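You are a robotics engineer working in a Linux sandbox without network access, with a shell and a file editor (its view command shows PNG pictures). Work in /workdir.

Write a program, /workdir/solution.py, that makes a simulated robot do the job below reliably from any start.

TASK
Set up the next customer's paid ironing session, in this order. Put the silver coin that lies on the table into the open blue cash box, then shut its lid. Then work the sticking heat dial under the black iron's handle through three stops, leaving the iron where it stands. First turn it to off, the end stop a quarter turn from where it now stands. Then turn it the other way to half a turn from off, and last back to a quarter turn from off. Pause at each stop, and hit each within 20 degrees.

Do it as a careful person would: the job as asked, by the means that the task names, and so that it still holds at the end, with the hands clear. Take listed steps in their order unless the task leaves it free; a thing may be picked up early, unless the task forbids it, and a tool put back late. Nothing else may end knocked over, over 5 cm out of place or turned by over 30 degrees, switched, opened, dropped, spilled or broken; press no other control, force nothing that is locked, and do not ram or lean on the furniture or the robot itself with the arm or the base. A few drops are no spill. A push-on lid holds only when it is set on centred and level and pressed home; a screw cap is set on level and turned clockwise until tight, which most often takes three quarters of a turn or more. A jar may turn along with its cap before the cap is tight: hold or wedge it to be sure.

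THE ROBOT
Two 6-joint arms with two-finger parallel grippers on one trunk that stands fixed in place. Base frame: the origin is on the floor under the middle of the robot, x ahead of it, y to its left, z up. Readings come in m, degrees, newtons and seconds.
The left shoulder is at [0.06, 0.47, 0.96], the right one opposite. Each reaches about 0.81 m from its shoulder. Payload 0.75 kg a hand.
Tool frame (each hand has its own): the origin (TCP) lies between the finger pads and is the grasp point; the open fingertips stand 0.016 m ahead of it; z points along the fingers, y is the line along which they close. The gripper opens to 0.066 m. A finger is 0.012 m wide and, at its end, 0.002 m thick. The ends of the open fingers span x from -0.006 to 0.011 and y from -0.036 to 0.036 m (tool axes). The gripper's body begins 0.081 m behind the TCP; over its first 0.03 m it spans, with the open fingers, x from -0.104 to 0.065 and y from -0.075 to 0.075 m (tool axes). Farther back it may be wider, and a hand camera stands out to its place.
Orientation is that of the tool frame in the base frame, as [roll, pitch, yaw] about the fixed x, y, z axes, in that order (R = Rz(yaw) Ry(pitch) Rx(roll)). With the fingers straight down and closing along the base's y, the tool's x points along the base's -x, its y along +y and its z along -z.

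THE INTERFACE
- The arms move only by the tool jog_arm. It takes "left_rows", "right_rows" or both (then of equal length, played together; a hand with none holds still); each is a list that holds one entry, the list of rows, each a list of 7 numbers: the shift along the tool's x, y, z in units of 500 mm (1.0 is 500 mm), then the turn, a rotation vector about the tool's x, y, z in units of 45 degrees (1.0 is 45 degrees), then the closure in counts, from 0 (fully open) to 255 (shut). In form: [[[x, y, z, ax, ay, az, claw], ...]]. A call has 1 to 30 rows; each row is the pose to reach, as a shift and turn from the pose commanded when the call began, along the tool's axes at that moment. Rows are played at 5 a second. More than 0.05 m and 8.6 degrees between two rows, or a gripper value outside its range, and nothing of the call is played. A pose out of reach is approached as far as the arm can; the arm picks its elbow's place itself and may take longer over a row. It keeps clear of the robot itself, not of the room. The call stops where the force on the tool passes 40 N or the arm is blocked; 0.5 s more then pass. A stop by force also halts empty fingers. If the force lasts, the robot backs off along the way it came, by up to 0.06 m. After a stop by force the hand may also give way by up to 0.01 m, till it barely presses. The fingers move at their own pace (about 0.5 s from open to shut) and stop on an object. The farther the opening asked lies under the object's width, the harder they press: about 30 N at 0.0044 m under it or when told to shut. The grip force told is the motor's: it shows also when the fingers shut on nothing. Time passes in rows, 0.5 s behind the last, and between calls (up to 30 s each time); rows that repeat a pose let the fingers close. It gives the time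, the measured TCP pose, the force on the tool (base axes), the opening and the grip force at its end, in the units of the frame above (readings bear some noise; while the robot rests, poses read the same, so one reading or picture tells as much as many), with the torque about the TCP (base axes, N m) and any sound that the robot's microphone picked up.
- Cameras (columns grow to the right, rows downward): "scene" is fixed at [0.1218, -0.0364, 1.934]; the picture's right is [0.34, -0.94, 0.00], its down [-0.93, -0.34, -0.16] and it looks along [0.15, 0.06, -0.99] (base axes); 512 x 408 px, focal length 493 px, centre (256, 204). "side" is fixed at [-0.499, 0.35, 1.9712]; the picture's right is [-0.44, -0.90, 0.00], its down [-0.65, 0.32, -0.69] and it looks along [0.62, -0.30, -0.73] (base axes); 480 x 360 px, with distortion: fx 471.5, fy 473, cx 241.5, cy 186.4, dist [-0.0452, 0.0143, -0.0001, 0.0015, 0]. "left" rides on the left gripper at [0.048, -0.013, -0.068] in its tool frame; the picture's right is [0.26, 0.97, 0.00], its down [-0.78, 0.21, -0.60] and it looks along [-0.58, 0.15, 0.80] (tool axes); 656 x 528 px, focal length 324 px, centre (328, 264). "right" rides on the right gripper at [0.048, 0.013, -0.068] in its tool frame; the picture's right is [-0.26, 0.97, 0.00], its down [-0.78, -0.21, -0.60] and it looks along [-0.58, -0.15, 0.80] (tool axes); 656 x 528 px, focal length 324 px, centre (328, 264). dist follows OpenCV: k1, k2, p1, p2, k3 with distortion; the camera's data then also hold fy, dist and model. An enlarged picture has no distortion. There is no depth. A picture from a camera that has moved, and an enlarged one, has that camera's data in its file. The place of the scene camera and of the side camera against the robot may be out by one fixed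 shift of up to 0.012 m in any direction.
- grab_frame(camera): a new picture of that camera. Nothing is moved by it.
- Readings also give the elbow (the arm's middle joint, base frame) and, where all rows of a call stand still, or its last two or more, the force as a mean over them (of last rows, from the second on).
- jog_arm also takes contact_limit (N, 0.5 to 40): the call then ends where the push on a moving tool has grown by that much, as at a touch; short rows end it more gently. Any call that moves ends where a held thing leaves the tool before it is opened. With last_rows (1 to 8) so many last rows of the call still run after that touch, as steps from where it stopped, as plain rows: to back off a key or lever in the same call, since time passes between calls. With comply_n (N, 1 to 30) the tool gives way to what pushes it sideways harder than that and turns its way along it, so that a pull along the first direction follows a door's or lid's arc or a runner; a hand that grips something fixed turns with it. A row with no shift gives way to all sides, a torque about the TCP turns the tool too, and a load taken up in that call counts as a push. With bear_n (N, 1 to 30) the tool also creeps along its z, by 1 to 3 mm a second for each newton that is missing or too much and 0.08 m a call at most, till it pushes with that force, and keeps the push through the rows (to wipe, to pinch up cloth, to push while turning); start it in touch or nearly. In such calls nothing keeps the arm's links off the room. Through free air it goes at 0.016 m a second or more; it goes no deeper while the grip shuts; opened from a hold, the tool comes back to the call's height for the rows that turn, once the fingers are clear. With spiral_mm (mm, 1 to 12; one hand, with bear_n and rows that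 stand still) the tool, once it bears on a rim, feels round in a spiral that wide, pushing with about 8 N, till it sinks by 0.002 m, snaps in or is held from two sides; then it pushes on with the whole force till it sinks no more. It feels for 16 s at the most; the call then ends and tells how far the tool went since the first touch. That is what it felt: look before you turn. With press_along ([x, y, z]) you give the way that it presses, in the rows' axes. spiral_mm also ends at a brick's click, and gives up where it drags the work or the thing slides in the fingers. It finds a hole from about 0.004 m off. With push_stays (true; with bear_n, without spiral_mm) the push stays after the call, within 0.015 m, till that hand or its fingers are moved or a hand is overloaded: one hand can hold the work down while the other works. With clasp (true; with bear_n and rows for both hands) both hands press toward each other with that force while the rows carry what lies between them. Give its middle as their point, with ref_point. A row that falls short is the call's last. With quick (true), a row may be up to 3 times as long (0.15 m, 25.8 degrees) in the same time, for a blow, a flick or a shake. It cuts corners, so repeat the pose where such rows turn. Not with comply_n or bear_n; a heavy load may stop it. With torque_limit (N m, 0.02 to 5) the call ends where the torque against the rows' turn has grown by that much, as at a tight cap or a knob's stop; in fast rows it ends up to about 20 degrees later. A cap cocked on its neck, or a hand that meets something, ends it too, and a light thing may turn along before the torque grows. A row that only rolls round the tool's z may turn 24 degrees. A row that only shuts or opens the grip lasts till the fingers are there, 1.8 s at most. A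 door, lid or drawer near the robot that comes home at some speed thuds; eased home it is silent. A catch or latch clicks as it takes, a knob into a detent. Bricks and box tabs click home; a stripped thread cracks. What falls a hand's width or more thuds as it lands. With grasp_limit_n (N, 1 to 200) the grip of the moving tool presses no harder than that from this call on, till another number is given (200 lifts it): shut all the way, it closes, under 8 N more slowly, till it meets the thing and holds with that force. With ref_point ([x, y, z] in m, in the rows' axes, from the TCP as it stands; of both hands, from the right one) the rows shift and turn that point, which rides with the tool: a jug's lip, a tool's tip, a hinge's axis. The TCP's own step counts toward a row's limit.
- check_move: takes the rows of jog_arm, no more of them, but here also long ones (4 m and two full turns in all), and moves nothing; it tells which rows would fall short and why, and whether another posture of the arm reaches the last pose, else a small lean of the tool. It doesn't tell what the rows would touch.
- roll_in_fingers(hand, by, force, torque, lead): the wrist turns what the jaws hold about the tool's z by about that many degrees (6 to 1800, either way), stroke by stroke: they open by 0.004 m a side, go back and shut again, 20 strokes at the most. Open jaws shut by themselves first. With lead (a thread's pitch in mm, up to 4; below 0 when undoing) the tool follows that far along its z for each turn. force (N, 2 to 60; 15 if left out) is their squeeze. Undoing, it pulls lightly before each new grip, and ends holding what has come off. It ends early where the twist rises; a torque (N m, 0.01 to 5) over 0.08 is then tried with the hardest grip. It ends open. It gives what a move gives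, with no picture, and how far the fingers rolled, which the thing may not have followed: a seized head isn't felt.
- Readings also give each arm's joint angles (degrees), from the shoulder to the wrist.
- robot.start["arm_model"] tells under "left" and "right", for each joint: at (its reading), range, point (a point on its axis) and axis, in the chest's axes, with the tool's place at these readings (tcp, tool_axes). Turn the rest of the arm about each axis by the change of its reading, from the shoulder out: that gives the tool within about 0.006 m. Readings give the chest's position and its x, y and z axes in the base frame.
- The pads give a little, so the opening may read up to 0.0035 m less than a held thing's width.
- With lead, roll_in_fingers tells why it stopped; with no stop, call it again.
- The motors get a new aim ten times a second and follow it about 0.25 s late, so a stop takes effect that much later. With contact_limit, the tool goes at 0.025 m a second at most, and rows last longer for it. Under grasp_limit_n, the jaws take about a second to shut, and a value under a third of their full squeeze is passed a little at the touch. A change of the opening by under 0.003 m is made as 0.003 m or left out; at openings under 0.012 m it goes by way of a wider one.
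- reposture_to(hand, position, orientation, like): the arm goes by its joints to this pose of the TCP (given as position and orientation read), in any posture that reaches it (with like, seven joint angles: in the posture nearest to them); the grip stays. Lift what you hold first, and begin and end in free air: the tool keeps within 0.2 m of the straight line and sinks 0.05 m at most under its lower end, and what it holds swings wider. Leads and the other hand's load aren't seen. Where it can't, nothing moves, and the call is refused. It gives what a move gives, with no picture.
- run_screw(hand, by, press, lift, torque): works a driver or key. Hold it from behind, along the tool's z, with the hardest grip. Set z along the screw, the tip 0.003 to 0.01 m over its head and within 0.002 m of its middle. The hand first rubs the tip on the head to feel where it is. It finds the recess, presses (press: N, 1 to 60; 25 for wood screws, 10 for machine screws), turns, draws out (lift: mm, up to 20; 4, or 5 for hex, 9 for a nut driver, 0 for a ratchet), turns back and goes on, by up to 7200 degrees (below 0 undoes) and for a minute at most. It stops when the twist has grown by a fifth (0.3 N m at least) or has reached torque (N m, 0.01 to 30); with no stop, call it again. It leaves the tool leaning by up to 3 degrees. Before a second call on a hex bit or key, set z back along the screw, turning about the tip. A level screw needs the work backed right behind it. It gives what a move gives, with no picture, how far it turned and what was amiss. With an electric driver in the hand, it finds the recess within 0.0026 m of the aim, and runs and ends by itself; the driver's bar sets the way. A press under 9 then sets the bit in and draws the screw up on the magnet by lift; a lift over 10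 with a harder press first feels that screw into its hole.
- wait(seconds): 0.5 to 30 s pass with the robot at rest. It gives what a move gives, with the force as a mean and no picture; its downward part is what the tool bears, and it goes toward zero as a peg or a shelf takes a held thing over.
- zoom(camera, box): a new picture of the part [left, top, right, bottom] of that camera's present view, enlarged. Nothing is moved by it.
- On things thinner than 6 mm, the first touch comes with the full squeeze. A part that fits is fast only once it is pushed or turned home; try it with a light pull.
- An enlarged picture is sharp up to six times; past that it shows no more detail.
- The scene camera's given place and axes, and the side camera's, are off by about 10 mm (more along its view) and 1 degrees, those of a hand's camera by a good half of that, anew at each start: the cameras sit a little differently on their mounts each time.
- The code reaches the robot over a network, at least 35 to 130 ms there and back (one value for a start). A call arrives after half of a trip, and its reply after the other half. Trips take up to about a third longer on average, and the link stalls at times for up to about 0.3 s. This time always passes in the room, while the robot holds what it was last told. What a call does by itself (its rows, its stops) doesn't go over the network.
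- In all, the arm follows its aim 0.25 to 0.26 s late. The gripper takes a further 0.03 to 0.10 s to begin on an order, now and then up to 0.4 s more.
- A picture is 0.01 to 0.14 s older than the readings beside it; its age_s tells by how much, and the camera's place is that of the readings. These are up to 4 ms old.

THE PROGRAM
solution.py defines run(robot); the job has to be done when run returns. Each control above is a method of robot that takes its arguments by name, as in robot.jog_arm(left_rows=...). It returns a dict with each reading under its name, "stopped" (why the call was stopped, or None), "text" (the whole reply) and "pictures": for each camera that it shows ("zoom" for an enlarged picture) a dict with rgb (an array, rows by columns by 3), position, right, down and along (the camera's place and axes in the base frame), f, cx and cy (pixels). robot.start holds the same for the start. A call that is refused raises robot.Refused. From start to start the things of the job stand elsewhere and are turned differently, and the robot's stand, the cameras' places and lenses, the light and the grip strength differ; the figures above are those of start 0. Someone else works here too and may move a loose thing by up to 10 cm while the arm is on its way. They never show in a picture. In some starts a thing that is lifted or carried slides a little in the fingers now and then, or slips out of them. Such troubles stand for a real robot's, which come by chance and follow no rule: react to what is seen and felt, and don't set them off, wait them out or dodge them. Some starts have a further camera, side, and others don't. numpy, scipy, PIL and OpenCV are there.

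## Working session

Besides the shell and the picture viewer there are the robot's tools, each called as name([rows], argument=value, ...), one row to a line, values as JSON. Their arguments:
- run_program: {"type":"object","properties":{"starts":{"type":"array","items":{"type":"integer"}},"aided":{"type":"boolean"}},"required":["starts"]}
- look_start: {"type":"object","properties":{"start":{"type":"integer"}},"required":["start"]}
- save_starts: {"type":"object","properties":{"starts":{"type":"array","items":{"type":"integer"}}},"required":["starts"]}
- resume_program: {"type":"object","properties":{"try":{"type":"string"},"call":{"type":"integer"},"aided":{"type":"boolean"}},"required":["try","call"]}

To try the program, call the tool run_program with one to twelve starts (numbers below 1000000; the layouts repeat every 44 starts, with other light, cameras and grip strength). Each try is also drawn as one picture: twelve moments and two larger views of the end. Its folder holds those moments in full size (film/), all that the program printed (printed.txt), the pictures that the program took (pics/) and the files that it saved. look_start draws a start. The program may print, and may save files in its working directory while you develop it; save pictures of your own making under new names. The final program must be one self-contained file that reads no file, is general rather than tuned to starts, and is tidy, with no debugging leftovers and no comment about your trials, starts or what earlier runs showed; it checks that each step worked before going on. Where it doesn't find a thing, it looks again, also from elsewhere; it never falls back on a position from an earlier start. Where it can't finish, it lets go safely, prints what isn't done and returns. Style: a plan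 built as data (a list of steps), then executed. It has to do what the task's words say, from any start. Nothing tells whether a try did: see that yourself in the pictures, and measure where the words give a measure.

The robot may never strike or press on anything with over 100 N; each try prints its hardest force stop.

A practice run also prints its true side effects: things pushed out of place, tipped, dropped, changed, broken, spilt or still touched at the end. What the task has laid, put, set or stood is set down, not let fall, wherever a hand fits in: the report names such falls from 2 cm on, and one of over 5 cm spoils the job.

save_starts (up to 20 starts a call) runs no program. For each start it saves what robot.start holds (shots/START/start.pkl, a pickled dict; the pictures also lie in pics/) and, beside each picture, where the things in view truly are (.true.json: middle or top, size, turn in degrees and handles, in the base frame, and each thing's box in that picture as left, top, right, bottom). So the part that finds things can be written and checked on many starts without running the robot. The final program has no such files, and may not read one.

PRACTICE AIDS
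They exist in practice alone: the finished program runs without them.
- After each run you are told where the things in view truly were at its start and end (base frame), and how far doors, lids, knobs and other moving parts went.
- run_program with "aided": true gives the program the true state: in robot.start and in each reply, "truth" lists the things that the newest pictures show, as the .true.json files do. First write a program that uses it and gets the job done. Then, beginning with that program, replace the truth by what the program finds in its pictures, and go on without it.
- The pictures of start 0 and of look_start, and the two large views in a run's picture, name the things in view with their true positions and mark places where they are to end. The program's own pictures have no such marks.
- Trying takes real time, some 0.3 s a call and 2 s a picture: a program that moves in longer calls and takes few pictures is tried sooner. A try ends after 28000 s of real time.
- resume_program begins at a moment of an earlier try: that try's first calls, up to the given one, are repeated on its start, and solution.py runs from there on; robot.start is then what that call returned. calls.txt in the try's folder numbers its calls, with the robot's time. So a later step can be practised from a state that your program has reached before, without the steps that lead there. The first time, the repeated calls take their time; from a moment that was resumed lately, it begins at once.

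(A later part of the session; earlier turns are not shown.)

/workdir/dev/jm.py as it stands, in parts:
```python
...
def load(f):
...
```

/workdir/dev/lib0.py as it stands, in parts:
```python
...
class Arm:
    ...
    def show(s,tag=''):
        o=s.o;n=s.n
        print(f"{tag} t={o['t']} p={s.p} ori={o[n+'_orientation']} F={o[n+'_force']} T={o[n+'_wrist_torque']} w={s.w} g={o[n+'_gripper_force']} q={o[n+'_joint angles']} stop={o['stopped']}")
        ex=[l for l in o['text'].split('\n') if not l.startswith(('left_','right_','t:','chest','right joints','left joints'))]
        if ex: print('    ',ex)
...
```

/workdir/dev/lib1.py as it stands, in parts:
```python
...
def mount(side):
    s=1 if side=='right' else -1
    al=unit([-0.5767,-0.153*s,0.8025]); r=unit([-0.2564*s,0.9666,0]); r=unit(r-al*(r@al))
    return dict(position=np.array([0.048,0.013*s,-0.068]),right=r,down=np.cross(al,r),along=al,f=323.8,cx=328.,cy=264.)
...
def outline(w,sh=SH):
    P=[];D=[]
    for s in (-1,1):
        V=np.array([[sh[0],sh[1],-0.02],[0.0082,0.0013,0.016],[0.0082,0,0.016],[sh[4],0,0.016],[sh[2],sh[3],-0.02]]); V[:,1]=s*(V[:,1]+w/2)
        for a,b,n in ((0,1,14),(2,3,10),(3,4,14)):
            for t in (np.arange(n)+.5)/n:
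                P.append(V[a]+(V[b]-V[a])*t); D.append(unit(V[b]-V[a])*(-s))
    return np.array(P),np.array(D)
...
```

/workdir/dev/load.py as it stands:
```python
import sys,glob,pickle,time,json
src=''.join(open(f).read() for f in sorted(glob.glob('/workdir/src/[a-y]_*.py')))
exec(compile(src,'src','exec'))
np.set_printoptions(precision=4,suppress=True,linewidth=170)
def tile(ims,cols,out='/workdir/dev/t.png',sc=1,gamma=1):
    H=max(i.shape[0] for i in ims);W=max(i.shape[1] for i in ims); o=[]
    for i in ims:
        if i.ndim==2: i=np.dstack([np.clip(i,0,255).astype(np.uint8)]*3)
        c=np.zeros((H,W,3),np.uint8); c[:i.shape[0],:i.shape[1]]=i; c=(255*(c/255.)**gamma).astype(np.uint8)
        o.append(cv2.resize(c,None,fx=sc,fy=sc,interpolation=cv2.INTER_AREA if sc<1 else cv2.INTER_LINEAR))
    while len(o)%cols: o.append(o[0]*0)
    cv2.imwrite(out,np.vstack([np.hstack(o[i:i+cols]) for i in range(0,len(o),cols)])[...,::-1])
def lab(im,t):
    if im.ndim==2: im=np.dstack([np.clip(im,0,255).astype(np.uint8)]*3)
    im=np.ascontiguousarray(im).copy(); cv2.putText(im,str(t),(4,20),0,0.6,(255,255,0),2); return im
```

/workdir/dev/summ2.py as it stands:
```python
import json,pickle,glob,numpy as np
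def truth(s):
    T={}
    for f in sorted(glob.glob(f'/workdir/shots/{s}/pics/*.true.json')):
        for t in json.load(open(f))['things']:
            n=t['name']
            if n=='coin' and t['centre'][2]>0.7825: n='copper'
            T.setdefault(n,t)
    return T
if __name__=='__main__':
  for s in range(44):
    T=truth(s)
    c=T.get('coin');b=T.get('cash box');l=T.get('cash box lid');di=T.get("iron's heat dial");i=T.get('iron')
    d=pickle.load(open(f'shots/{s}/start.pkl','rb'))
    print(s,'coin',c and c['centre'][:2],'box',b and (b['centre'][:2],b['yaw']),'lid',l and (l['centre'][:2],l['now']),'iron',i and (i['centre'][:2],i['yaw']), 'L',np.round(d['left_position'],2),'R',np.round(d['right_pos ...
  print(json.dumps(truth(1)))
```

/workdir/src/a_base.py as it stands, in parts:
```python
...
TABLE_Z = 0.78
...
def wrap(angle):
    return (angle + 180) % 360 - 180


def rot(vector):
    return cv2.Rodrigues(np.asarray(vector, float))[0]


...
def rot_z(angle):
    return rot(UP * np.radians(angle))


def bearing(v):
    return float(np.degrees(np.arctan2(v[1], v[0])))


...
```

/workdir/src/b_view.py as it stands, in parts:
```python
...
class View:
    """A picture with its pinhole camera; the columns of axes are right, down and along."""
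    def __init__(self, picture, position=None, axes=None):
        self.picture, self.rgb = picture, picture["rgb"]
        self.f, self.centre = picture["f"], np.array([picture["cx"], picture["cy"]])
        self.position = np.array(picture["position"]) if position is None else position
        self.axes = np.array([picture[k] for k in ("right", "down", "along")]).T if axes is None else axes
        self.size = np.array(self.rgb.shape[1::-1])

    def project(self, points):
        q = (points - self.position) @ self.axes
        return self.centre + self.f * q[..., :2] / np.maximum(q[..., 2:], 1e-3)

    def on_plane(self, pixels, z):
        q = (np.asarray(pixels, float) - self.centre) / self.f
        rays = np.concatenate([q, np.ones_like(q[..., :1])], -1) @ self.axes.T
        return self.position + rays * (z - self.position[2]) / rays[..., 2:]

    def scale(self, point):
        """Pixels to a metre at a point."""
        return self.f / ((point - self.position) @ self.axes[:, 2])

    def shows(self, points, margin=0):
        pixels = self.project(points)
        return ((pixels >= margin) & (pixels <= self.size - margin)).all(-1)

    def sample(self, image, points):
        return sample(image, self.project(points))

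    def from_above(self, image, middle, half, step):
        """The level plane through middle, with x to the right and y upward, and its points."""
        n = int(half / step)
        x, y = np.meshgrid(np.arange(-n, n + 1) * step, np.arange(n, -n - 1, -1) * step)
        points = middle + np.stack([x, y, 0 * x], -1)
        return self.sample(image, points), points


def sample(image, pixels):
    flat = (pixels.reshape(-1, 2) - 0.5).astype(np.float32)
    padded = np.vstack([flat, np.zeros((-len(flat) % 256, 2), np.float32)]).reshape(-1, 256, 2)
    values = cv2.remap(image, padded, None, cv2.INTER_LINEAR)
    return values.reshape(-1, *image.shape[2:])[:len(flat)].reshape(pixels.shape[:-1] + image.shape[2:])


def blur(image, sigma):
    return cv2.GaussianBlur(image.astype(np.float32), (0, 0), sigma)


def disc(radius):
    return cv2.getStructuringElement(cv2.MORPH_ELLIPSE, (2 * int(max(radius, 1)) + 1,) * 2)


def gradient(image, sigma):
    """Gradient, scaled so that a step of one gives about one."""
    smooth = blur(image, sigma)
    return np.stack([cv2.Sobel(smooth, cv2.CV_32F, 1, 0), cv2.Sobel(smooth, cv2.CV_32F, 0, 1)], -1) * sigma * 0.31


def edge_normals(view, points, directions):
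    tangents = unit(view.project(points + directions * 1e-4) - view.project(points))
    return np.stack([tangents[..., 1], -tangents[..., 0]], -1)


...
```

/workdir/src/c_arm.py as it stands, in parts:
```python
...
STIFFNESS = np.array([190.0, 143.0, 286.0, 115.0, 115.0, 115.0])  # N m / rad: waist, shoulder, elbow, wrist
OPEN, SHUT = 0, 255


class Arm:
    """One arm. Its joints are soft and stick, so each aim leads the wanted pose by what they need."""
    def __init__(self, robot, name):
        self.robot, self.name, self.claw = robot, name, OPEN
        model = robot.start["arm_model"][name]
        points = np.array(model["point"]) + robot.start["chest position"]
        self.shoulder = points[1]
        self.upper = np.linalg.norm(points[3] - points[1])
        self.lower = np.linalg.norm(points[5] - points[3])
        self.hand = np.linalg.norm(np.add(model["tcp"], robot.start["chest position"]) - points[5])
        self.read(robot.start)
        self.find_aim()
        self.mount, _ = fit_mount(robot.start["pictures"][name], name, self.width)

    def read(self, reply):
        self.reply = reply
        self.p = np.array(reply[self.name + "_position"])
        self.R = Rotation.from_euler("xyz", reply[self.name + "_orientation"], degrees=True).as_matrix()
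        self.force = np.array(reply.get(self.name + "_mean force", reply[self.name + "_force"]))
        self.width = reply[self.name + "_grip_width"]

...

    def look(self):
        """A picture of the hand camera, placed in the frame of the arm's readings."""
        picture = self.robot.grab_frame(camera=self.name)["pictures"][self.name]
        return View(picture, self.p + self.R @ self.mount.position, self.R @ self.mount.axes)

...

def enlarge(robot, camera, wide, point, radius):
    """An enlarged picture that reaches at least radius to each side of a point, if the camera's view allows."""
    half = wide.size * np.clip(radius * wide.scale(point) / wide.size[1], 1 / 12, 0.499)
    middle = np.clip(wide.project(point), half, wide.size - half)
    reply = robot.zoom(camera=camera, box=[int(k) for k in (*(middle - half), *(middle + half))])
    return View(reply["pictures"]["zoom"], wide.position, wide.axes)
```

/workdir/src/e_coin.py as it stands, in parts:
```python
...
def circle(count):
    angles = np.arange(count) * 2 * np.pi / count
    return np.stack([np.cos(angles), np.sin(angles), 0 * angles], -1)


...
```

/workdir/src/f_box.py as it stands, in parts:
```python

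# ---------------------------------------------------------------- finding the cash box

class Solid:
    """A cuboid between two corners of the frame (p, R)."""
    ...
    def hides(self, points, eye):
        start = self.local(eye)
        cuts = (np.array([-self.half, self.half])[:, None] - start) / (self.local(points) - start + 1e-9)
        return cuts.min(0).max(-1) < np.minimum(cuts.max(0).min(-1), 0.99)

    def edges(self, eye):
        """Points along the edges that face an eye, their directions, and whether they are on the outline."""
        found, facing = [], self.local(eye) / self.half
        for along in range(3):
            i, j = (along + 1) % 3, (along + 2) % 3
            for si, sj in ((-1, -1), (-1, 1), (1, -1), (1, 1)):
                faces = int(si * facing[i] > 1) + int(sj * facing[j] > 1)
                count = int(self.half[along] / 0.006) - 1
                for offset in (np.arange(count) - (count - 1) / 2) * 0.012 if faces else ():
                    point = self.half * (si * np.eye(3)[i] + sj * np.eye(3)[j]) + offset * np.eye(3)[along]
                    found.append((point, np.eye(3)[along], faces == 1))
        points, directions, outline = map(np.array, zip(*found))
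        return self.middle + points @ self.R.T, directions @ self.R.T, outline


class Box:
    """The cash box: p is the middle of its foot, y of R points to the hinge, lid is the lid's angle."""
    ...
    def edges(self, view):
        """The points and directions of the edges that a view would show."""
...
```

View /workdir/dev/t.png

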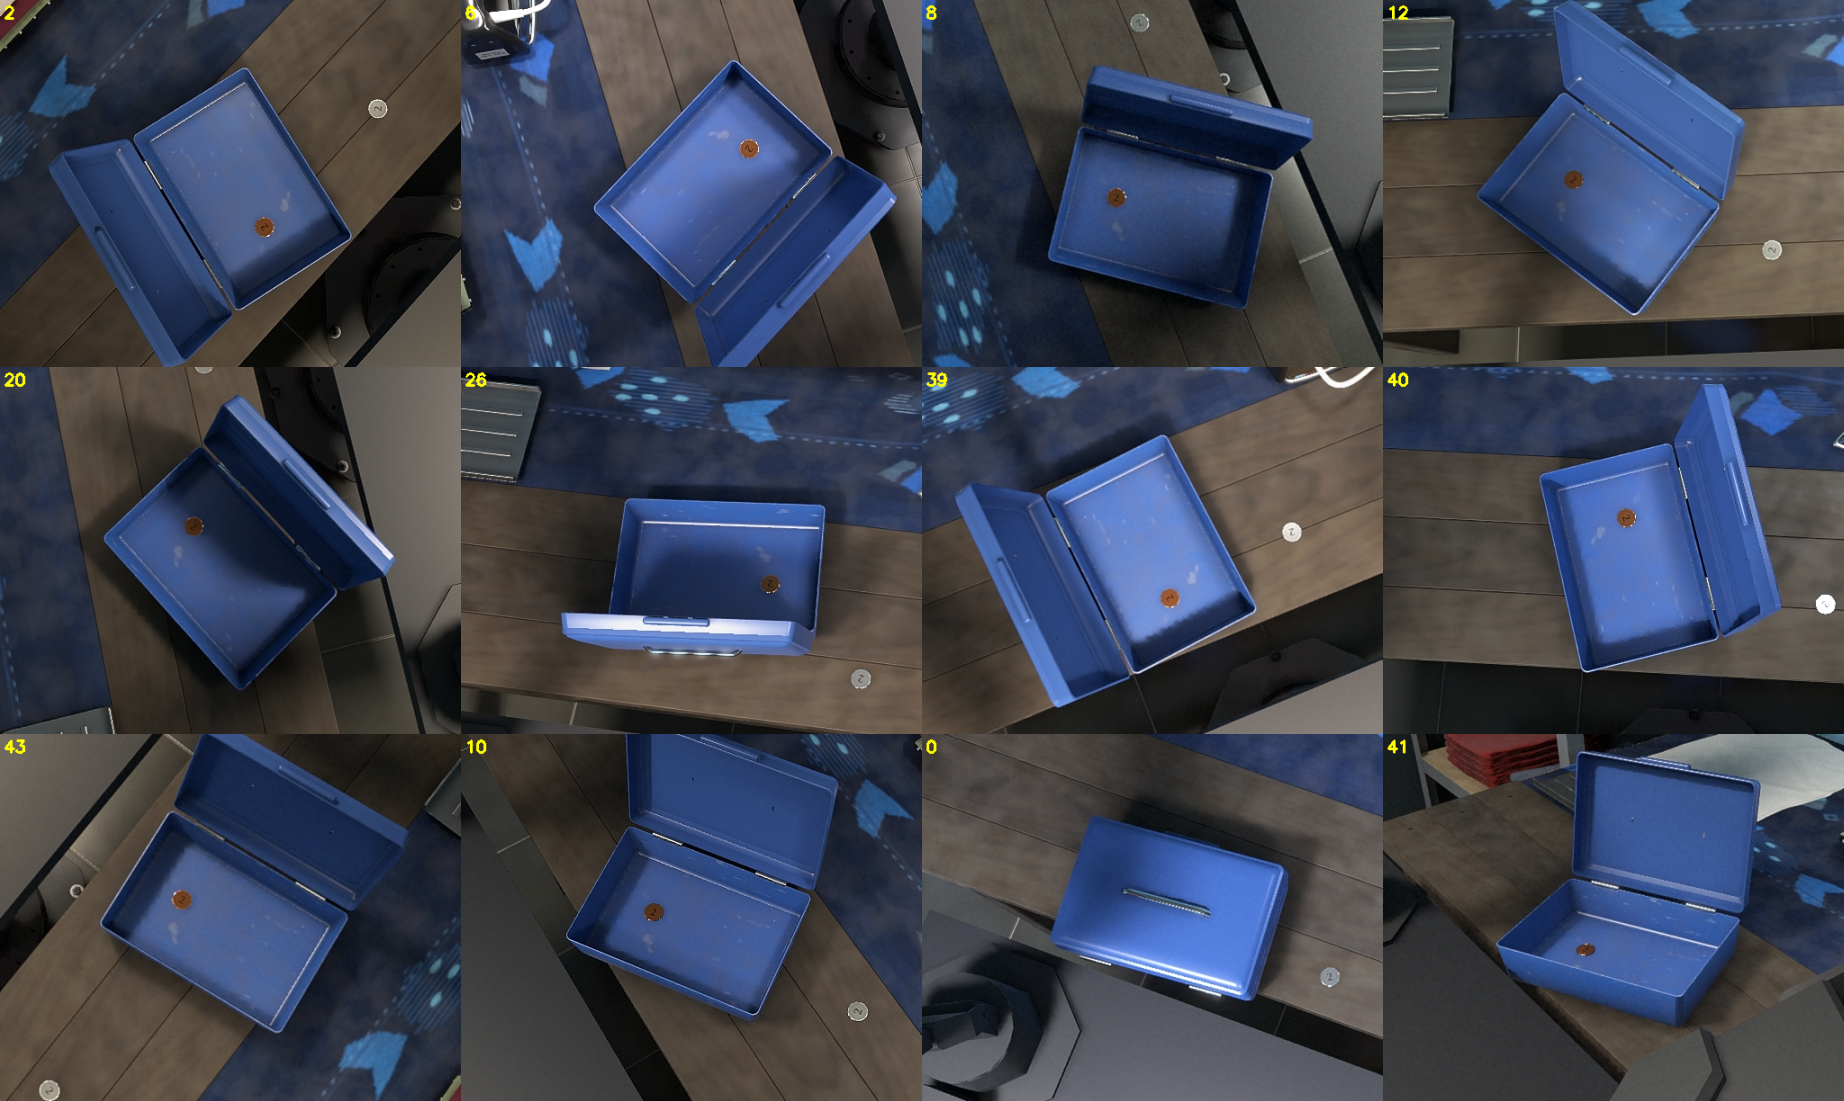

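```bash
cd /workdir; cat >> src/f_box.py <<'E'


def edge_tensor(view, sigma):
    """How strongly the colours change along x and y and across both, without what the fingers hide."""
    slopes = gradient(np.log(view.rgb + 15.0), sigma)
    gx, gy = slopes[..., 0], slopes[..., 1]
    return np.stack([(gx * gx).mean(2), (gx * gy).mean(2), (gy * gy).mean(2)], -1) * view.free[..., None]


def edge_strength(tensor, normals):
    """From 0 to 1, how clearly an edge runs square to each normal."""
    nx, ny = normals[..., 0], normals[..., 1]
    across = tensor[..., 0] * nx * nx + 2 * tensor[..., 1] * nx * ny + tensor[..., 2] * ny * ny
    along = tensor[..., 0] + tensor[..., 2] - across
    return np.tanh(np.sqrt(np.maximum(across - 6 * along, 0)) / 0.2)


def blue_paint(view):
    r, g, b = np.moveaxis(blur(view.rgb, 1) + 3, -1, 0)
    return np.clip((np.log(b * b / (r * g)) / 2 - 0.2) / 0.2, 0, 1)


def rim_candidates(view, middle, half):
    """Places and turns at which a blue rectangle as large as the box's rim shows, best first."""
    step, blue, found = 0.003, blue_paint(view), []
    middle = np.r_[middle[:2], TABLE_Z + Box.HEIGHT]
    smooth = blur(view.rgb, max(0.4 * step * view.scale(middle), 0.3))
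    plan, points = view.from_above(np.dstack([smooth, blue * view.free, view.free])[..., [0, 1, 2, 4]], middle, half + 0.15, step)
    paint = view.sample(blue * view.free, points)
    known = cv2.erode(plan[..., 3], disc(2))
    slopes = gradient(np.log(plan[..., :3] + 15), 0.8)
    gx, gy = slopes[..., 0], slopes[..., 1]
    layers = np.dstack([(gx * gx).mean(2) * known, (gx * gy).mean(2) * known, (gy * gy).mean(2) * known, known - paint])
    (a, b), n = np.round(Box.HALF / step).astype(int), len(plan) // 2
    for yaw in range(0, 180, 3):
        turn = cv2.getRotationMatrix2D((n, n), -yaw, 1)
        turned = cv2.warpAffine(layers, turn, known.shape)
        c, s = np.cos(np.radians(yaw)), np.sin(np.radians(yaw))
        long = cv2.blur(cv2.dilate(edge_strength(turned, np.array([s, c])), np.ones((3, 1))), (2 * a - 4, 1))
        short = cv2.blur(cv2.dilate(edge_strength(turned, np.array([c, -s])), np.ones((1, 3))), (1, 2 * b - 4))
        score = sum(np.roll(long, k * b, 0) + np.roll(short, k * a, 1) for k in (-1, 1)) / 4
        score -= cv2.blur(turned[..., 3], (2 * a - 4, 2 * b - 4))
        for v, u in np.argwhere((score > 0.2) & (score == cv2.dilate(score, np.ones((9, 9))))):
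            found.append((score[v, u], middle + rot_z(yaw) @ [u - n, n - v, 0] * step, yaw))
    kept = []
    for _, p, yaw in sorted(found, key=lambda c: -c[0]):
        if len(kept) < 6 and all(np.linalg.norm(p - q) > 0.015 or abs(wrap(2 * (yaw - other))) > 16 for q, other in kept):
            kept.append((p, yaw))
    return kept


def fit_box(view, box, tensor, blue):
    """Fit a box to the edges of a picture, letting the camera be a little out. Returns (support, box)."""
    start, metre = box, view.scale(box.p)

    def moved(x):
        swing = rot(x[:3] * view.doubt)
        return (view.position + swing @ (start.p + x[3:6] * [0.03, 0.03, 0.01] - view.position),
                swing @ rot_z(5 * x[6]) @ start.R)

    x = np.zeros(7)
    for reach in (0.012, 0.007, 0.004, 0.002):
        points, directions = box.edges(view)
        pixels = view.project(points)
        seen = sample(view.free, pixels) > 0.99
        if seen.sum() < 20:
            return 0, box
        local, pixels, normals = ((points - box.p) @ box.R)[seen], pixels[seen], edge_normals(view, points, directions)[seen]
        offsets = np.linspace(-1, 1, 25) * max(reach * metre, 1.5)
        tensors = sample(tensor, pixels[:, None] + offsets[:, None] * normals[:, None])
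        strength = edge_strength(tensors / 9, normals[:, None]) * (1 - 0.5 * np.linspace(-1, 1, 25) ** 2)
        targets, weights = pixels + offsets[strength.argmax(1), None] * normals, np.tanh(6 * strength.max(1))

        def misfit(x):
            p, R = moved(x)
            gaps = ((view.project(p + local @ R.T) - targets) * normals).sum(1) / max(0.25 * reach * metre, 0.7)
            return np.r_[np.sign(gaps) * np.sqrt(np.log1p(gaps ** 2)) * weights, x]

        x = least_squares(misfit, x, max_nfev=12).x
        box = Box(*moved(x), box.lid)
    points, directions = box.edges(view)
    normals = edge_normals(view, points, directions)
    near = view.project(points)[:, None] + np.linspace(-1, 1, 5)[:, None] * normals[:, None] * max(0.0012 * metre, 0.7)
    support = edge_strength(sample(tensor, near), normals[:, None]).max(1) - 0.3
    faces = np.array([solid.middle + solid.R @ (solid.half * (i, j, 0)) for solid in (box.body, box.cover)
                      for i in np.linspace(-0.85, 0.85, 7) for j in np.linspace(-0.8, 0.8, 5)])
    return support @ view.sample(view.free, points) - view.sample((1 - blue) * view.free, faces).sum() - x @ x / 2, box


def find_box(view, middle, half):
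    """The cash box, open or shut, as it stands before the camera, or None."""
    tensor, blue = edge_tensor(view, max(0.0008 * view.scale(middle), 0.8)), blue_paint(view)
    fits = []
    for rim, yaw in rim_candidates(view, middle, half):
        top = view.on_plane(view.project(rim), rim[2] + Box.LID_DEPTH)
        for p, turn, lid in ((rim, 0, Box.LID_OPEN), (rim, 180, Box.LID_OPEN), (top, 0, 0)):
            fits.append(fit_box(view, Box(np.r_[p[:2], TABLE_Z], rot_z(yaw + turn), lid), tensor, blue))
    view.fits = sorted(fits, key=lambda fit: -fit[0])
    support, box = max(fits, key=lambda fit: fit[0], default=(0, None))
    return box if support > 15 else None
E
python - <<'E'
import re
p='/workdir/src/b_view.py'; s=open(p).read()
s=s.replace("""        self.size = np.array(self.rgb.shape[1::-1])
""","""        self.size = np.array(self.rgb.shape[1::-1])
        self.free = np.ones(self.rgb.shape[:2], np.float32)  # 0 where the fingers are in the way
        self.doubt = np.radians(1.0)  # how far the camera's axes may be out
""")
open(p,'w').write(s)
p='/workdir/src/c_arm.py'; s=open(p).read()
a=s.index('    def look(self):'); b=s.index('def enlarge')
s=s[:a]+'''    def view(self, picture):
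        """A picture of the hand camera, placed in the frame of the arm's readings."""
        view = View(picture, self.p + self.R @ self.mount.position, self.R @ self.mount.axes)
        view.doubt = np.radians(3.0)
        for side in (-1, 1):
            corners = self.p + (FINGER_CORNERS + [0, self.width / 2, 0]) * [1, side, 1] @ self.R.T
            cv2.fillConvexPoly(view.free, cv2.convexHull(view.project(corners).astype(np.int32)), 0)
        return view

    def look(self):
        return self.view(self.robot.grab_frame(camera=self.name)["pictures"][self.name])

    def look_at(self, point, radius):
        return self.view(enlarge(self.robot, self.name, self.view(self.mount.picture), point, radius))


'''+s[b:]
s=s.replace('''    reply = robot.zoom(camera=camera, box=[int(k) for k in (*(middle - half), *(middle + half))])
    return View(reply["pictures"]["zoom"], wide.position, wide.axes)''','''    return robot.zoom(camera=camera, box=[int(k) for k in (*(middle - half), *(middle + half))])["pictures"]["zoom"]''')
s=s.replace('OPEN, SHUT = 0, 255\n','''OPEN, SHUT = 0, 255
FINGER_CORNERS = np.array([(x, y, 0.018) for x in (-0.004, 0.01) for y in (-0.001, 0.004)]
                          + [(x, y, -0.055) for x in (-0.028, 0.026) for y in (-0.001, 0.034)])
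''')
open(p,'w').write(s)
E
cat > dev/tb.py <<'E'
from load import *
from summ2 import truth
class FR: pass
def handview(d,name):
    r=FR(); r.start=d; a=Arm(r,name); return a.view(d['pictures'][name])
def draw(v,b,tag):
    im=v.rgb.copy(); im[v.free<.5]//=2; im[...,0][v.free<.5]+=60
    if b:
        for q in v.project(b.edges(v)[0]): cv2.circle(im,tuple(np.round(q-.5).astype(int)),2 if v.size[0]>600 else 1,(255,255,0),-1)
    return lab(im,tag)
def report(s,v,b,T,t):
    B=T['cash box']; f=getattr(v,'fits',[])
    if b is None: print(s,'NONE',[round(x[0]) for x in f[:2]]); return False
    e=(b.p-[*B['centre'][:2],.78])*1e3; dy=wrap(bearing(b.R[:,0])-B['yaw'])
    if b.lid==0: dy=wrap(2*dy)/2
    other=[x[0] for x in f if np.linalg.norm(x[1].p-b.p)>0.015 or x[1].lid!=b.lid or abs(wrap(bearing(x[1].R[:,0])-bearing(b.R[:,0])))>8]
    ok=np.linalg.norm(e)<50 and abs(dy)<6 and abs(b.lid-T['cash box lid']['now'])<5
    print(s,'' if ok else 'BAD','%.0f/%.0f'%(f[0][0],max(other,default=0)),e.round(0),'%.1f'%dy,b.lid,'%.1fs'%t,end=' | '); return ok
if __name__=='__main__':
  cam=sys.argv[1]; ims=[]
  for s in [int(k) for k in sys.argv[2:]] or list(range(44))+[44,45,88,89,132]:
    d=pickle.load(open(f'/workdir/shots/{s}/start.pkl','rb')); T=truth(s)
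    v=View(d['pictures']['scene']) if cam=='scene' else handview(d,cam)
    t=time.time(); b=find_box(v,np.array([0.4,0.15,0.8]),0.4)
    if not report(s,v,b,T,time.time()-t) or len(sys.argv)>2: ims.append(draw(v,b,s))
  if ims: tile(ims[:12],min(4,len(ims)),sc=0.75 if cam!='scene' else 0.9,gamma=.8)
E
cd dev; python tb.py scene
```

```text
0  73/59 [ 31.   7. -33.] -0.0 0 1.0s | 1  49/35 [ -3.   1. -15.] -0.0 105 0.9s | 2  69/17 [ -6.  -0. -18.] 0.9 105 0.9s | 3  104/67 [  8. -17. -17.] -0.7 105 1.0s | 4  70/60 [  4.   9. -27.] 0.8 105 1.0s | 5  96/53 [10. -9. -2.] -1.1 105 0.9s | 6  35/27 [-22.   0.  -1.] 0.9 105 0.9s | 7  90/57 [ 17. -25. -14.] 0.2 105 1.0s | 8  87/43 [ -6.   6. -21.] 1.4 105 1.0s | 9  69/14 [39. -4.  5.] 0.3 105 1.0s | 10 BAD 33/32 [144. 130. -34.] 0.3 0 1.1s | 11  67/64 [-14.  11. -15.] 0.5 105 1.1s | 12  68/33 [ -4.  13. -26.] -0.0 105 1.0s | 13  68/29 [  5.  13. -24.] 1.0 105 1.1s | 14 BAD 18/8 [318. -20. -18.] -0.8 0 1.1s | 15  82/57 [ 11.  15. -29.] 0.8 105 1.0s | 16  55/43 [-27.  20.   3.] 0.0 105 1.0s | 17  98/58 [  6. -10.  -4.] 0.1 105 1.0s | 18  63/21 [  7.   5. -21.] 1.2 105 1.0s | 19  114/62 [12.  7.  0.] -0.4 105 0.9s | 20  81/42 [14.  1. -2.] -0.5 105 0.9s | 21  98/61 [-11.  11.  -1.] 1.3 105 1.0s | 22  94/71 [ 3.  4. -4.] 0.2 105 1.0s | 23  78/57 [  3.  19. -25.] -0.1 105 1.0s | 24 BAD 65/58 [ 32.   1. -16.] -1.7 0 0.9s | 25  49/36 [ 20.  -7. -14.] -1.7 105 0.9s | 26 BAD 55/51 [ 27. -15. -46.] 0.7 0 1.0s | 27 BAD 19/19 [ 58. 264.   3.] 1.3 105 0.9s | 28 BAD 20/15 [14. 13.  0.] -1.7 0 0.9s | 29  97/71 [ 11.  11. -11.] 1.1 105 0.9s | 30  70/46 [ 20.  16. -28.] -0.3 105 1.0s | 31  40/39 [-24. -30.  14.] 0.3 105 0.9s | 32  83/44 [  8.  13. -11.] 1.6 105 1.0s | 33  97/47 [  9.  -0. -17.] 0.9 105 1.0s | 34  59/48 [ 18. -23. -10.] 1.0 105 0.9s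 | 35  77/68 [-7. 10.  1.] 0.7 105 1.0s | 36  28/11 [-4. -6. 26.] -0.1 105 0.9s | 37  62/27 [-26. -22.  -2.] -0.2 105 0.9s | 38  96/67 [32. -4. -7.] -0.9 105 0.9s | 39 BAD 15/6 [1. 5. 2.] -1.3 0 0.9s | 40  91/64 [  7. -11. -10.] -0.2 105 0.9s | 41  64/34 [ 29.  29. -11.] 1.1 105 0.9s | 42  65/42 [ 18.   9. -22.] -0.5 105 0.9s | 43  64/39 [-5.  5.  1.] -0.7 105 0.9s | 44  65/51 [21.  5. -6.] -2.0 0 0.9s | 45  86/53 [-20.  16.   1.] 0.2 105 0.8s | 88  67/44 [ -2.  31. -12.] -2.0 0 1.0s | 89  92/62 [ 3.  1. -2.] -0.6 105 0.9s | 132  74/72 [ 2. 44. -8.] 1.3 0 0.9s | 
```

```bash
cd /workdir; cat > dev/s.py <<'E'
from tb import *
ims=[]
for s in (2,12,26,40,0,41):
    d=pickle.load(open(f'/workdir/runs/010_start{s}/cal.pkl','rb')); v=View(d['box']); T=truth(s)
    t=time.time(); b=find_box(v,np.array(T['cash box']['centre']),0.08); report(s,v,b,T,time.time()-t)
    ims.append(draw(v,b,s))
tile(ims,3,sc=1.25,gamma=.8)
E
cd dev; python s.py
```

```text
2  92/30 [ -7.  -2. -23.] 0.8 105 0.6s | 12  82/32 [ -6.  11. -23.] -0.1 105 0.6s | 26 BAD 44/40 [ 32. -16. -54.] -0.7 0 0.7s | 40  104/56 [  4. -12.  -5.] -0.3 105 0.7s | 0  51/25 [ 28.  -4. -11.] -0.6 0 0.6s | 41  88/17 [ 30.  34. -14.] 1.5 105 0.7s | 
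```

View /workdir/dev/t.png

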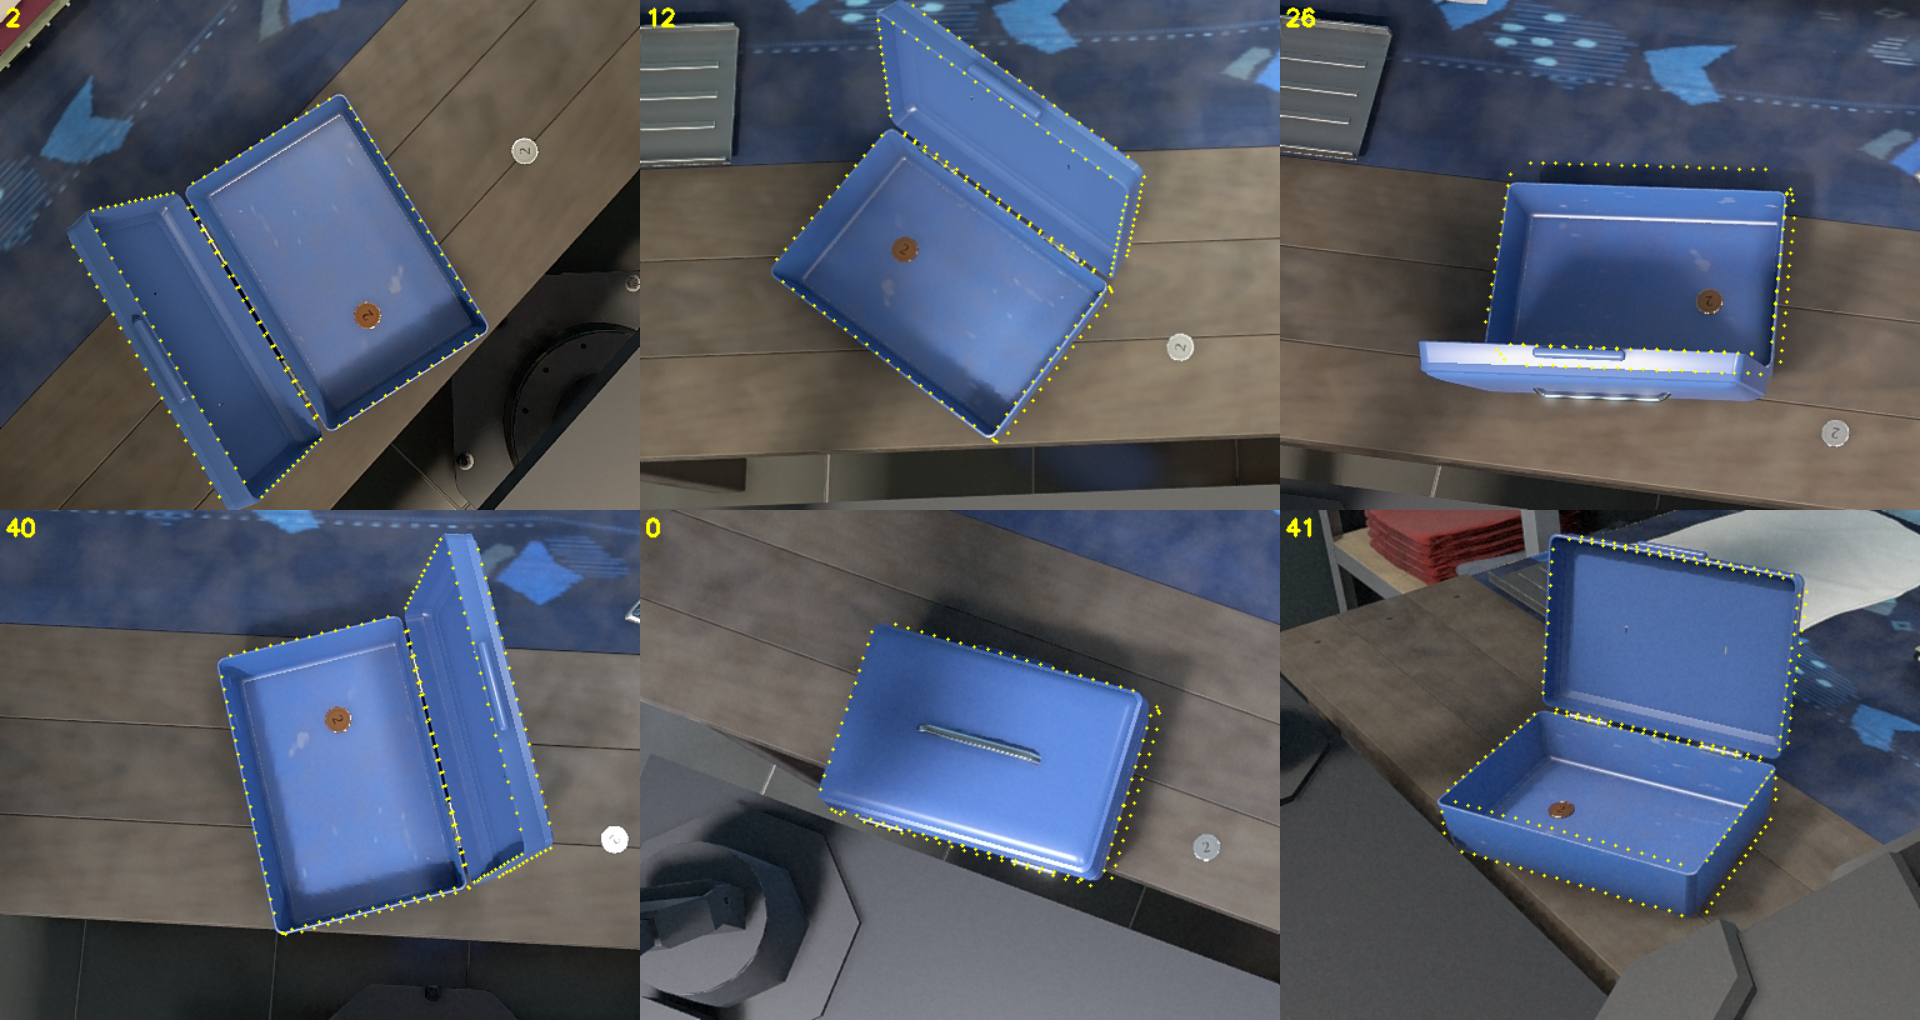

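```bash
cd /workdir; python - <<'E'
p='/workdir/src/f_box.py'; s=open(p).read()
a=s.index('    def edges(self, eye):'); b=s.index('def edge_tensor')
s=s[:a]+'''    def edges(self, eye, rim):
        """Points and directions along the edges of the face at z = rim (+1 or -1) and along the outline."""
        found, facing = [], self.local(eye) / self.half
        for along, i, j in ((0, 1, 2), (1, 0, 2)):
            count = int(self.half[along] / 0.006) - 1
            for si, sj in ((-1, -1), (-1, 1), (1, -1), (1, 1)):
                faces = int(si * facing[i] > 1) + int(sj * facing[j] > 1)
                points = np.outer(np.arange(count) - (count - 1) / 2, np.eye(3)[along] * 0.012)
                points[:, [i, j]] = self.half[[i, j]] * (si, sj)
                if faces == 1 or (faces and sj == rim):
                    found.append(np.hstack([self.middle + points @ self.R.T, [self.R[:, along]] * count]))
        return np.vstack(found)


class Box:
    """The cash box: p is the middle of its foot, y of R points to the hinge, lid is the lid's angle."""
    HALF, HEIGHT, FLOOR = np.array([0.122, 0.082]), 0.053, 0.004
    HINGE, LID_LENGTH, LID_DEPTH, LID_OPEN = np.array([0, 0.086, 0.054]), 0.17, 0.021, 105

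    def __init__(self, p, R, lid):
        self.p, self.R, self.lid = p, R, lid
        self.hinge, self.lid_axes = p + R @ self.HINGE, R @ rot([-np.radians(lid), 0, 0])
        self.body = Solid(p, R, [*-self.HALF, 0], [*self.HALF, self.HEIGHT])
        self.cover = Solid(self.hinge, self.lid_axes, [-self.HALF[0], -self.LID_LENGTH, 0],
                           [self.HALF[0], self.HALF[1] - self.HINGE[1], self.LID_DEPTH])

    def edges(self, view):
        """The points and directions of the edges of rim and lid that a view would show."""
        rim, lid = self.body.edges(view.position, 1), self.cover.edges(view.position, -1)
        rim = rim[(self.body.local(rim[:, :3])[:, 2] > 0) & ~self.cover.hides(rim[:, :3], view.position) & (self.lid > 0)]
        edges = np.vstack([rim, lid[~self.body.hides(lid[:, :3], view.position)]])
        return np.hsplit(edges[view.shows(edges[:, :3], 3)], 2)


'''+s[b:]
a=s.index('def rim_candidates'); b=s.index('def fit_box')
s=s[:a]+'''def rim_candidates(view, blue, middle, half):
    """Places and turns at which the front and the two ends of a blue rim show, best first."""
    step, found = 0.003, []
    middle = np.r_[middle[:2], TABLE_Z + Box.HEIGHT]
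    plan, points = view.from_above(blur(view.rgb, max(0.4 * step * view.scale(middle), 0.3)), middle, half + 0.15, step)
    known = cv2.erode(view.sample(view.free, points), disc(2))
    layers = np.dstack([edge_tensor(plan, 0.8), 1 - view.sample(blue, points)]) * known[..., None]
    (a, b), n = np.round(Box.HALF / step).astype(int), len(plan) // 2
    for yaw in range(0, 180, 3):
        turned = cv2.warpAffine(layers, cv2.getRotationMatrix2D((n, n), -yaw, 1), known.shape)
        c, s = np.cos(np.radians(yaw)), np.sin(np.radians(yaw))
        long = cv2.blur(cv2.dilate(edge_strength(turned, np.array([s, c])), np.ones((3, 1))), (2 * a - 4, 1))
        short = cv2.blur(cv2.dilate(edge_strength(turned, np.array([c, -s])), np.ones((1, 3))), (1, 2 * b - 4))
        common = np.roll(short, a, 1) + np.roll(short, -a, 1) - 3 * cv2.blur(turned[..., 3], (2 * a - 4, 2 * b - 4))
        for turn, front in ((0, -b), (180, b)):
            score = common + 1.5 * np.roll(long, front, 0) + 0.3 * np.roll(long, -front, 0)
            for v, u in np.argwhere((score > 0.8) & (score == cv2.dilate(score, np.ones((7, 7))))):
                found.append((score[v, u], middle + rot_z(yaw) @ [u - n, n - v, 0] * step, yaw + turn))
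    kept = []
    for _, p, yaw in sorted(found, key=lambda c: -c[0]):
        if len(kept) < 12 and all(np.linalg.norm(p - q) > 0.012 or abs(wrap(yaw - other)) > 8 for q, other in kept):
            kept.append((p, yaw))
    return kept


'''+s[b:]
s=s.replace('''def edge_tensor(view, sigma):
    """How strongly the colours change along x and y and across both, without what the fingers hide."""
    slopes = gradient(np.log(view.rgb + 15.0), sigma)''','''def edge_tensor(rgb, sigma):
    """How strongly the colours change along x, across both and along y."""
    slopes = gradient(np.log(rgb + 15.0), sigma)''').replace("(gy * gy).mean(2)], -1) * view.free[..., None]","(gy * gy).mean(2)], -1)")
a=s.index('def find_box')
s=s[:a]+'''def find_box(view, middle, half):
    """The cash box, open or shut, as it stands before the camera, or None."""
    tensor = edge_tensor(view.rgb, max(0.0008 * view.scale(middle), 0.8)) * view.free[..., None]
    blue, fits = blue_paint(view), []
    for rim, yaw in rim_candidates(view, blue, middle, half):
        top = view.on_plane(view.project(rim), rim[2] + Box.LID_DEPTH / 2)
        for p, lid in ((rim, Box.LID_OPEN), (top, 0)):
            fits.append(fit_box(view, Box(np.r_[p[:2], TABLE_Z], rot_z(yaw), lid), tensor, blue))
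    view.fits = sorted(fits, key=lambda fit: -fit[0])
    support, box = max(fits, key=lambda fit: fit[0], default=(0, None))
    return box if support > 15 else None
'''
s=s.replace('''    support = edge_strength(sample(tensor, near), normals[:, None]).max(1) - 0.3
''','''    crowd = np.exp(-(np.linalg.norm(near[:, None, 2] - near[:, 2], axis=-1) / (0.007 * metre)) ** 2).sum(1)
    support = (edge_strength(sample(tensor, near), normals[:, None]).max(1) - 0.3) / crowd
''')
open(p,'w').write(s)
E
cat > dev/calbox.py <<'E'
from tb import *
data=[]
for s in (2,6,8,12,20,26,39,40,43,10,41):
    d=pickle.load(open(f'/workdir/runs/010_start{s}/cal.pkl','rb')); data.append((s,View(d['box'])))
for s in range(1,44):
    d=pickle.load(open(f'/workdir/shots/{s}/start.pkl','rb')); data.append((s,handview(d,'left')))
use=[]
for s,v in data:
    T=truth(s); B=np.array(T['cash box']['centre'])
    b=find_box(v,B,0.06)
    if report(s,v,b,T,0) and v.fits[0][0]>25: use.append([s,v,b,edge_tensor(v.rgb,1.0)*v.free[...,None]])
pickle.dump([(s,v.picture,v.position,v.axes,v.free,b.p,b.R) for s,v,b,t in use],open('/workdir/dev/boxuse.pkl','wb'))
print(len(use))
E
cd dev; python calbox.py
```

```text
2  72/38 [-8. -3. -1.] 0.8 105 0.0s | 6  65/36 [-24.   2.  26.] 0.8 105 0.0s | 8  65/33 [-12.  -1.  -5.] -0.0 105 0.0s | 12  61/30 [-11.   7.  -0.] 0.0 105 0.0s | 20  72/38 [16.  2.  3.] -0.5 105 0.0s | 26 BAD 26/25 [  5. -20. -34.] 0.1 0 0.0s | 39  71/40 [7. 3. 9.] 0.1 105 0.0s | 40  64/38 [ -0. -14.  19.] -0.3 105 0.0s | 43  66/37 [-5. -6. 31.] -0.6 105 0.0s | 10  65/36 [ 1. 12. 19.] 0.8 105 0.0s | 41  56/21 [15. 14. -2.] 0.2 105 0.0s | 1  40/30 [  2. -23.   8.] 3.5 105 0.0s | 2  30/19 [-6.  5.  5.] -0.4 105 0.0s | 3 BAD 16/16 [ -1. -12.   2.] -177.7 105 0.0s | 4  63/34 [ 4. 15.  5.] 0.8 105 0.0s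 | 5  56/27 [-6. 15.  5.] 5.3 105 0.0s | 6 BAD 24/23 [12. -4. -4.] 1.6 0 0.0s | 7  21/20 [-24.  37.   1.] -0.9 105 0.0s | 8  23/15 [-4. -1.  6.] -2.0 105 0.0s | 9  60/33 [ 8. -3.  5.] 0.2 105 0.0s | 10  56/34 [27. 26. -0.] 0.4 105 0.0s | 11  41/29 [-8. -2.  5.] -1.1 105 0.0s | 12  47/29 [-1. -2.  2.] 0.7 105 0.0s | 13  64/29 [ 5.  7. -2.] -0.8 105 0.0s | 14  46/29 [-15. -19.   7.] -4.6 105 0.0s | 15  59/32 [-3.  3.  2.] -1.1 105 0.0s | 16  45/31 [-1.  4.  5.] 0.7 105 0.0s | 17  35/30 [10. 21.  1.] 0.7 105 0.0s | 18  37/15 [-7. 14.  3.] 1.7 105 0.0s | 19  56/33 [3. 1. 6.] -1.2 105 0.0s | 20  44/28 [-2. 22.  1.] -3.2 105 0.0s | 21  58/25 [-7.  9. -0.] 0.8 105 0.0s | 22  37/24 [ 4. 19. -2.] 1.5 105 0.0s | 23  59/23 [-11. -22.   5.] 1.6 105 0.0s | 24  37/28 [-4.  0.  5.] 0.7 105 0.0s | 25  58/29 [ 9. 13. -2.] 1.7 105 0.0s | 26  21/13 [-9. -1.  2.] -1.4 105 0.0s | 27  57/36 [ 4. 20.  6.] -1.1 105 0.0s | 28  67/31 [-7. 10. -1.] -4.0 105 0.0s | 29  24/20 [11. 24.  9.] -2.4 105 0.0s | 30  56/33 [14. 22.  7.] -2.2 105 0.0s | 31  57/24 [  1. -12.  -1.] -1.5 105 0.0s | 32  66/38 [-15.  12.  -5.] 3.9 105 0.0s | 33  67/29 [ 8.  5. -1.] -2.0 105 0.0s | 34  18/17 [ -3. -23.  -2.] -5.2 105 0.0s | 35  46/27 [12.  6. -1.] -1.3 105 0.0s | 36  70/33 [-10. -10.   4.] 1.4 105 0.0s | 37  48/33 [-12. -13.   6.] 1.6 105 0.0s | 38  40/24 [-2. 13.  1.] -4.6 105 0.0s | 39  66/30 [-15.  -5.   4.] -0.3 105 0.0s | 40  37/25 [-12.   6.   1.] -0.0 105 0.0s | 41  59/27 [-19.  -6.  -1.] 0.1 105 0.0s | 42 BAD 21/6 [ 53. 157. -19.] 5.9 0 0.0s | 43  66/33 [-12.  19.  -5.] 1.1 105 0.0s | 45
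```

```bash
cd /workdir; cat > dev/calbox2.py <<'E'
from tb import *
U=pickle.load(open('/workdir/dev/boxuse.pkl','rb')); use=[]
for s,pic,pos,axes,free,p,R in U:
    v=View(pic,pos,axes); v.free=free; v.doubt=np.radians(3 if pos[2]<1.35 else 1)
    use.append((s,v,p,R,edge_tensor(v.rgb,max(0.0008*v.scale(p),.8))*free[...,None],blue_paint(v)))
use=use[:10]+use[10::2]
def setp(x):
    Box.HALF=np.array(x[:2])/1e3; Box.HINGE=np.array([0,x[2],x[3]])/1e3; Box.LID_LENGTH=x[4]/1e3; Box.LID_DEPTH=x[5]/1e3
def total(x):
    setp(x); r=[fit_box(v,Box(p,R,105),t,bl) for s,v,p,R,t,bl in use]
    z=np.array([b.p[2]-.78 for _,b in r])*1e3
    return np.mean([a for a,_ in r]),z[:10].mean(),z[10:].mean()
x=np.array([122,82,86,54,170,21.]); best=total(x); print(best)
for step in (1.5,0.7):
  for it in range(2):
    for i in range(1,6):
        for d in (-step,step):
            y=x.copy(); y[i]+=d; t=total(y)
            if t[0]>best[0]: x,best=y,t; break
    print(x,best)
E
cd dev; time python calbox2.py
```

```text
(np.float64(60.526430232882774), np.float64(9.70312524105237), np.float64(1.629581429135761))
[122.   82.   86.   52.5 168.5  21. ] (np.float64(60.71069005306675), np.float64(11.713955820089138), np.float64(3.5388744814798496))
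[122.   80.5  86.   51.  168.5  21. ] (np.float64(61.6052877409497), np.float64(14.834074367298333), np.float64(5.540192567107429))
[122.   80.5  86.   51.  168.5  21. ] (np.float64(61.6052877409497), np.float64(14.834074367298333), np.float64(5.540192567107429))
[122.   80.5  86.   51.  168.5  21. ] (np.float64(61.6052877409497), np.float64(14.834074367298333), np.float64(5.540192567107429))
real	0m27.489s
user	0m27.279s
sys	0m0.368s
```

```bash
cd /workdir; sed -i 's/np.array(\[0.122, 0.082\])/np.array([0.1235, 0.082])/; s/np.array(\[0, 0.086, 0.054\]), 0.17, 0.021, 105/np.array([0, 0.087, 0.0525]), 0.171, 0.0215, 105/' src/f_box.py; cat > dev/s.py <<'E'
from tb import *
ims=[]
for s,cam in ((26,'z'),(3,'left'),(6,'left'),(7,'left'),(34,'left'),(42,'left')):
    T=truth(s)
    v=View(pickle.load(open(f'/workdir/runs/010_start{s}/cal.pkl','rb'))['box']) if cam=='z' else handview(pickle.load(open(f'/workdir/shots/{s}/start.pkl','rb')),cam)
    t=time.time(); b=find_box(v,np.array(T['cash box']['centre']),0.08); report(s,v,b,T,time.time()-t)
    bt=Box(np.array([*T['cash box']['centre'][:2],0.78]),rot_z(T['cash box']['yaw']),105)
    f=[x for x in v.fits if x[1].lid==105 and abs(wrap(bearing(x[1].R[:,0])-T['cash box']['yaw']))<10]
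    print(f and f[0][0])
    ims.append(draw(v,f[0][1] if f else bt,s))
tile(ims,3,sc=1,gamma=.8)
E
cd dev; python s.py
```

```text
26  27/25 [ -2. -27.   5.] 0.3 105 0.7s | 27.047777545225895
3 BAD 18/12 [-11. -13.   2.] 2.4 0 0.7s | 11.851033551790751
6 BAD 26/12 [11. -4. -5.] 2.2 0 0.7s | -28.195831744385877
7  23/19 [-21.  39.  -3.] -0.9 105 0.8s | 22.752186868495915
34 BAD 16/15 [ 25. -21. -14.] -1.4 0 0.8s | 14.891263920332488
42 BAD 21/9 [ 55. 156. -17.] 3.9 0 0.8s | -9.690867253844104
```

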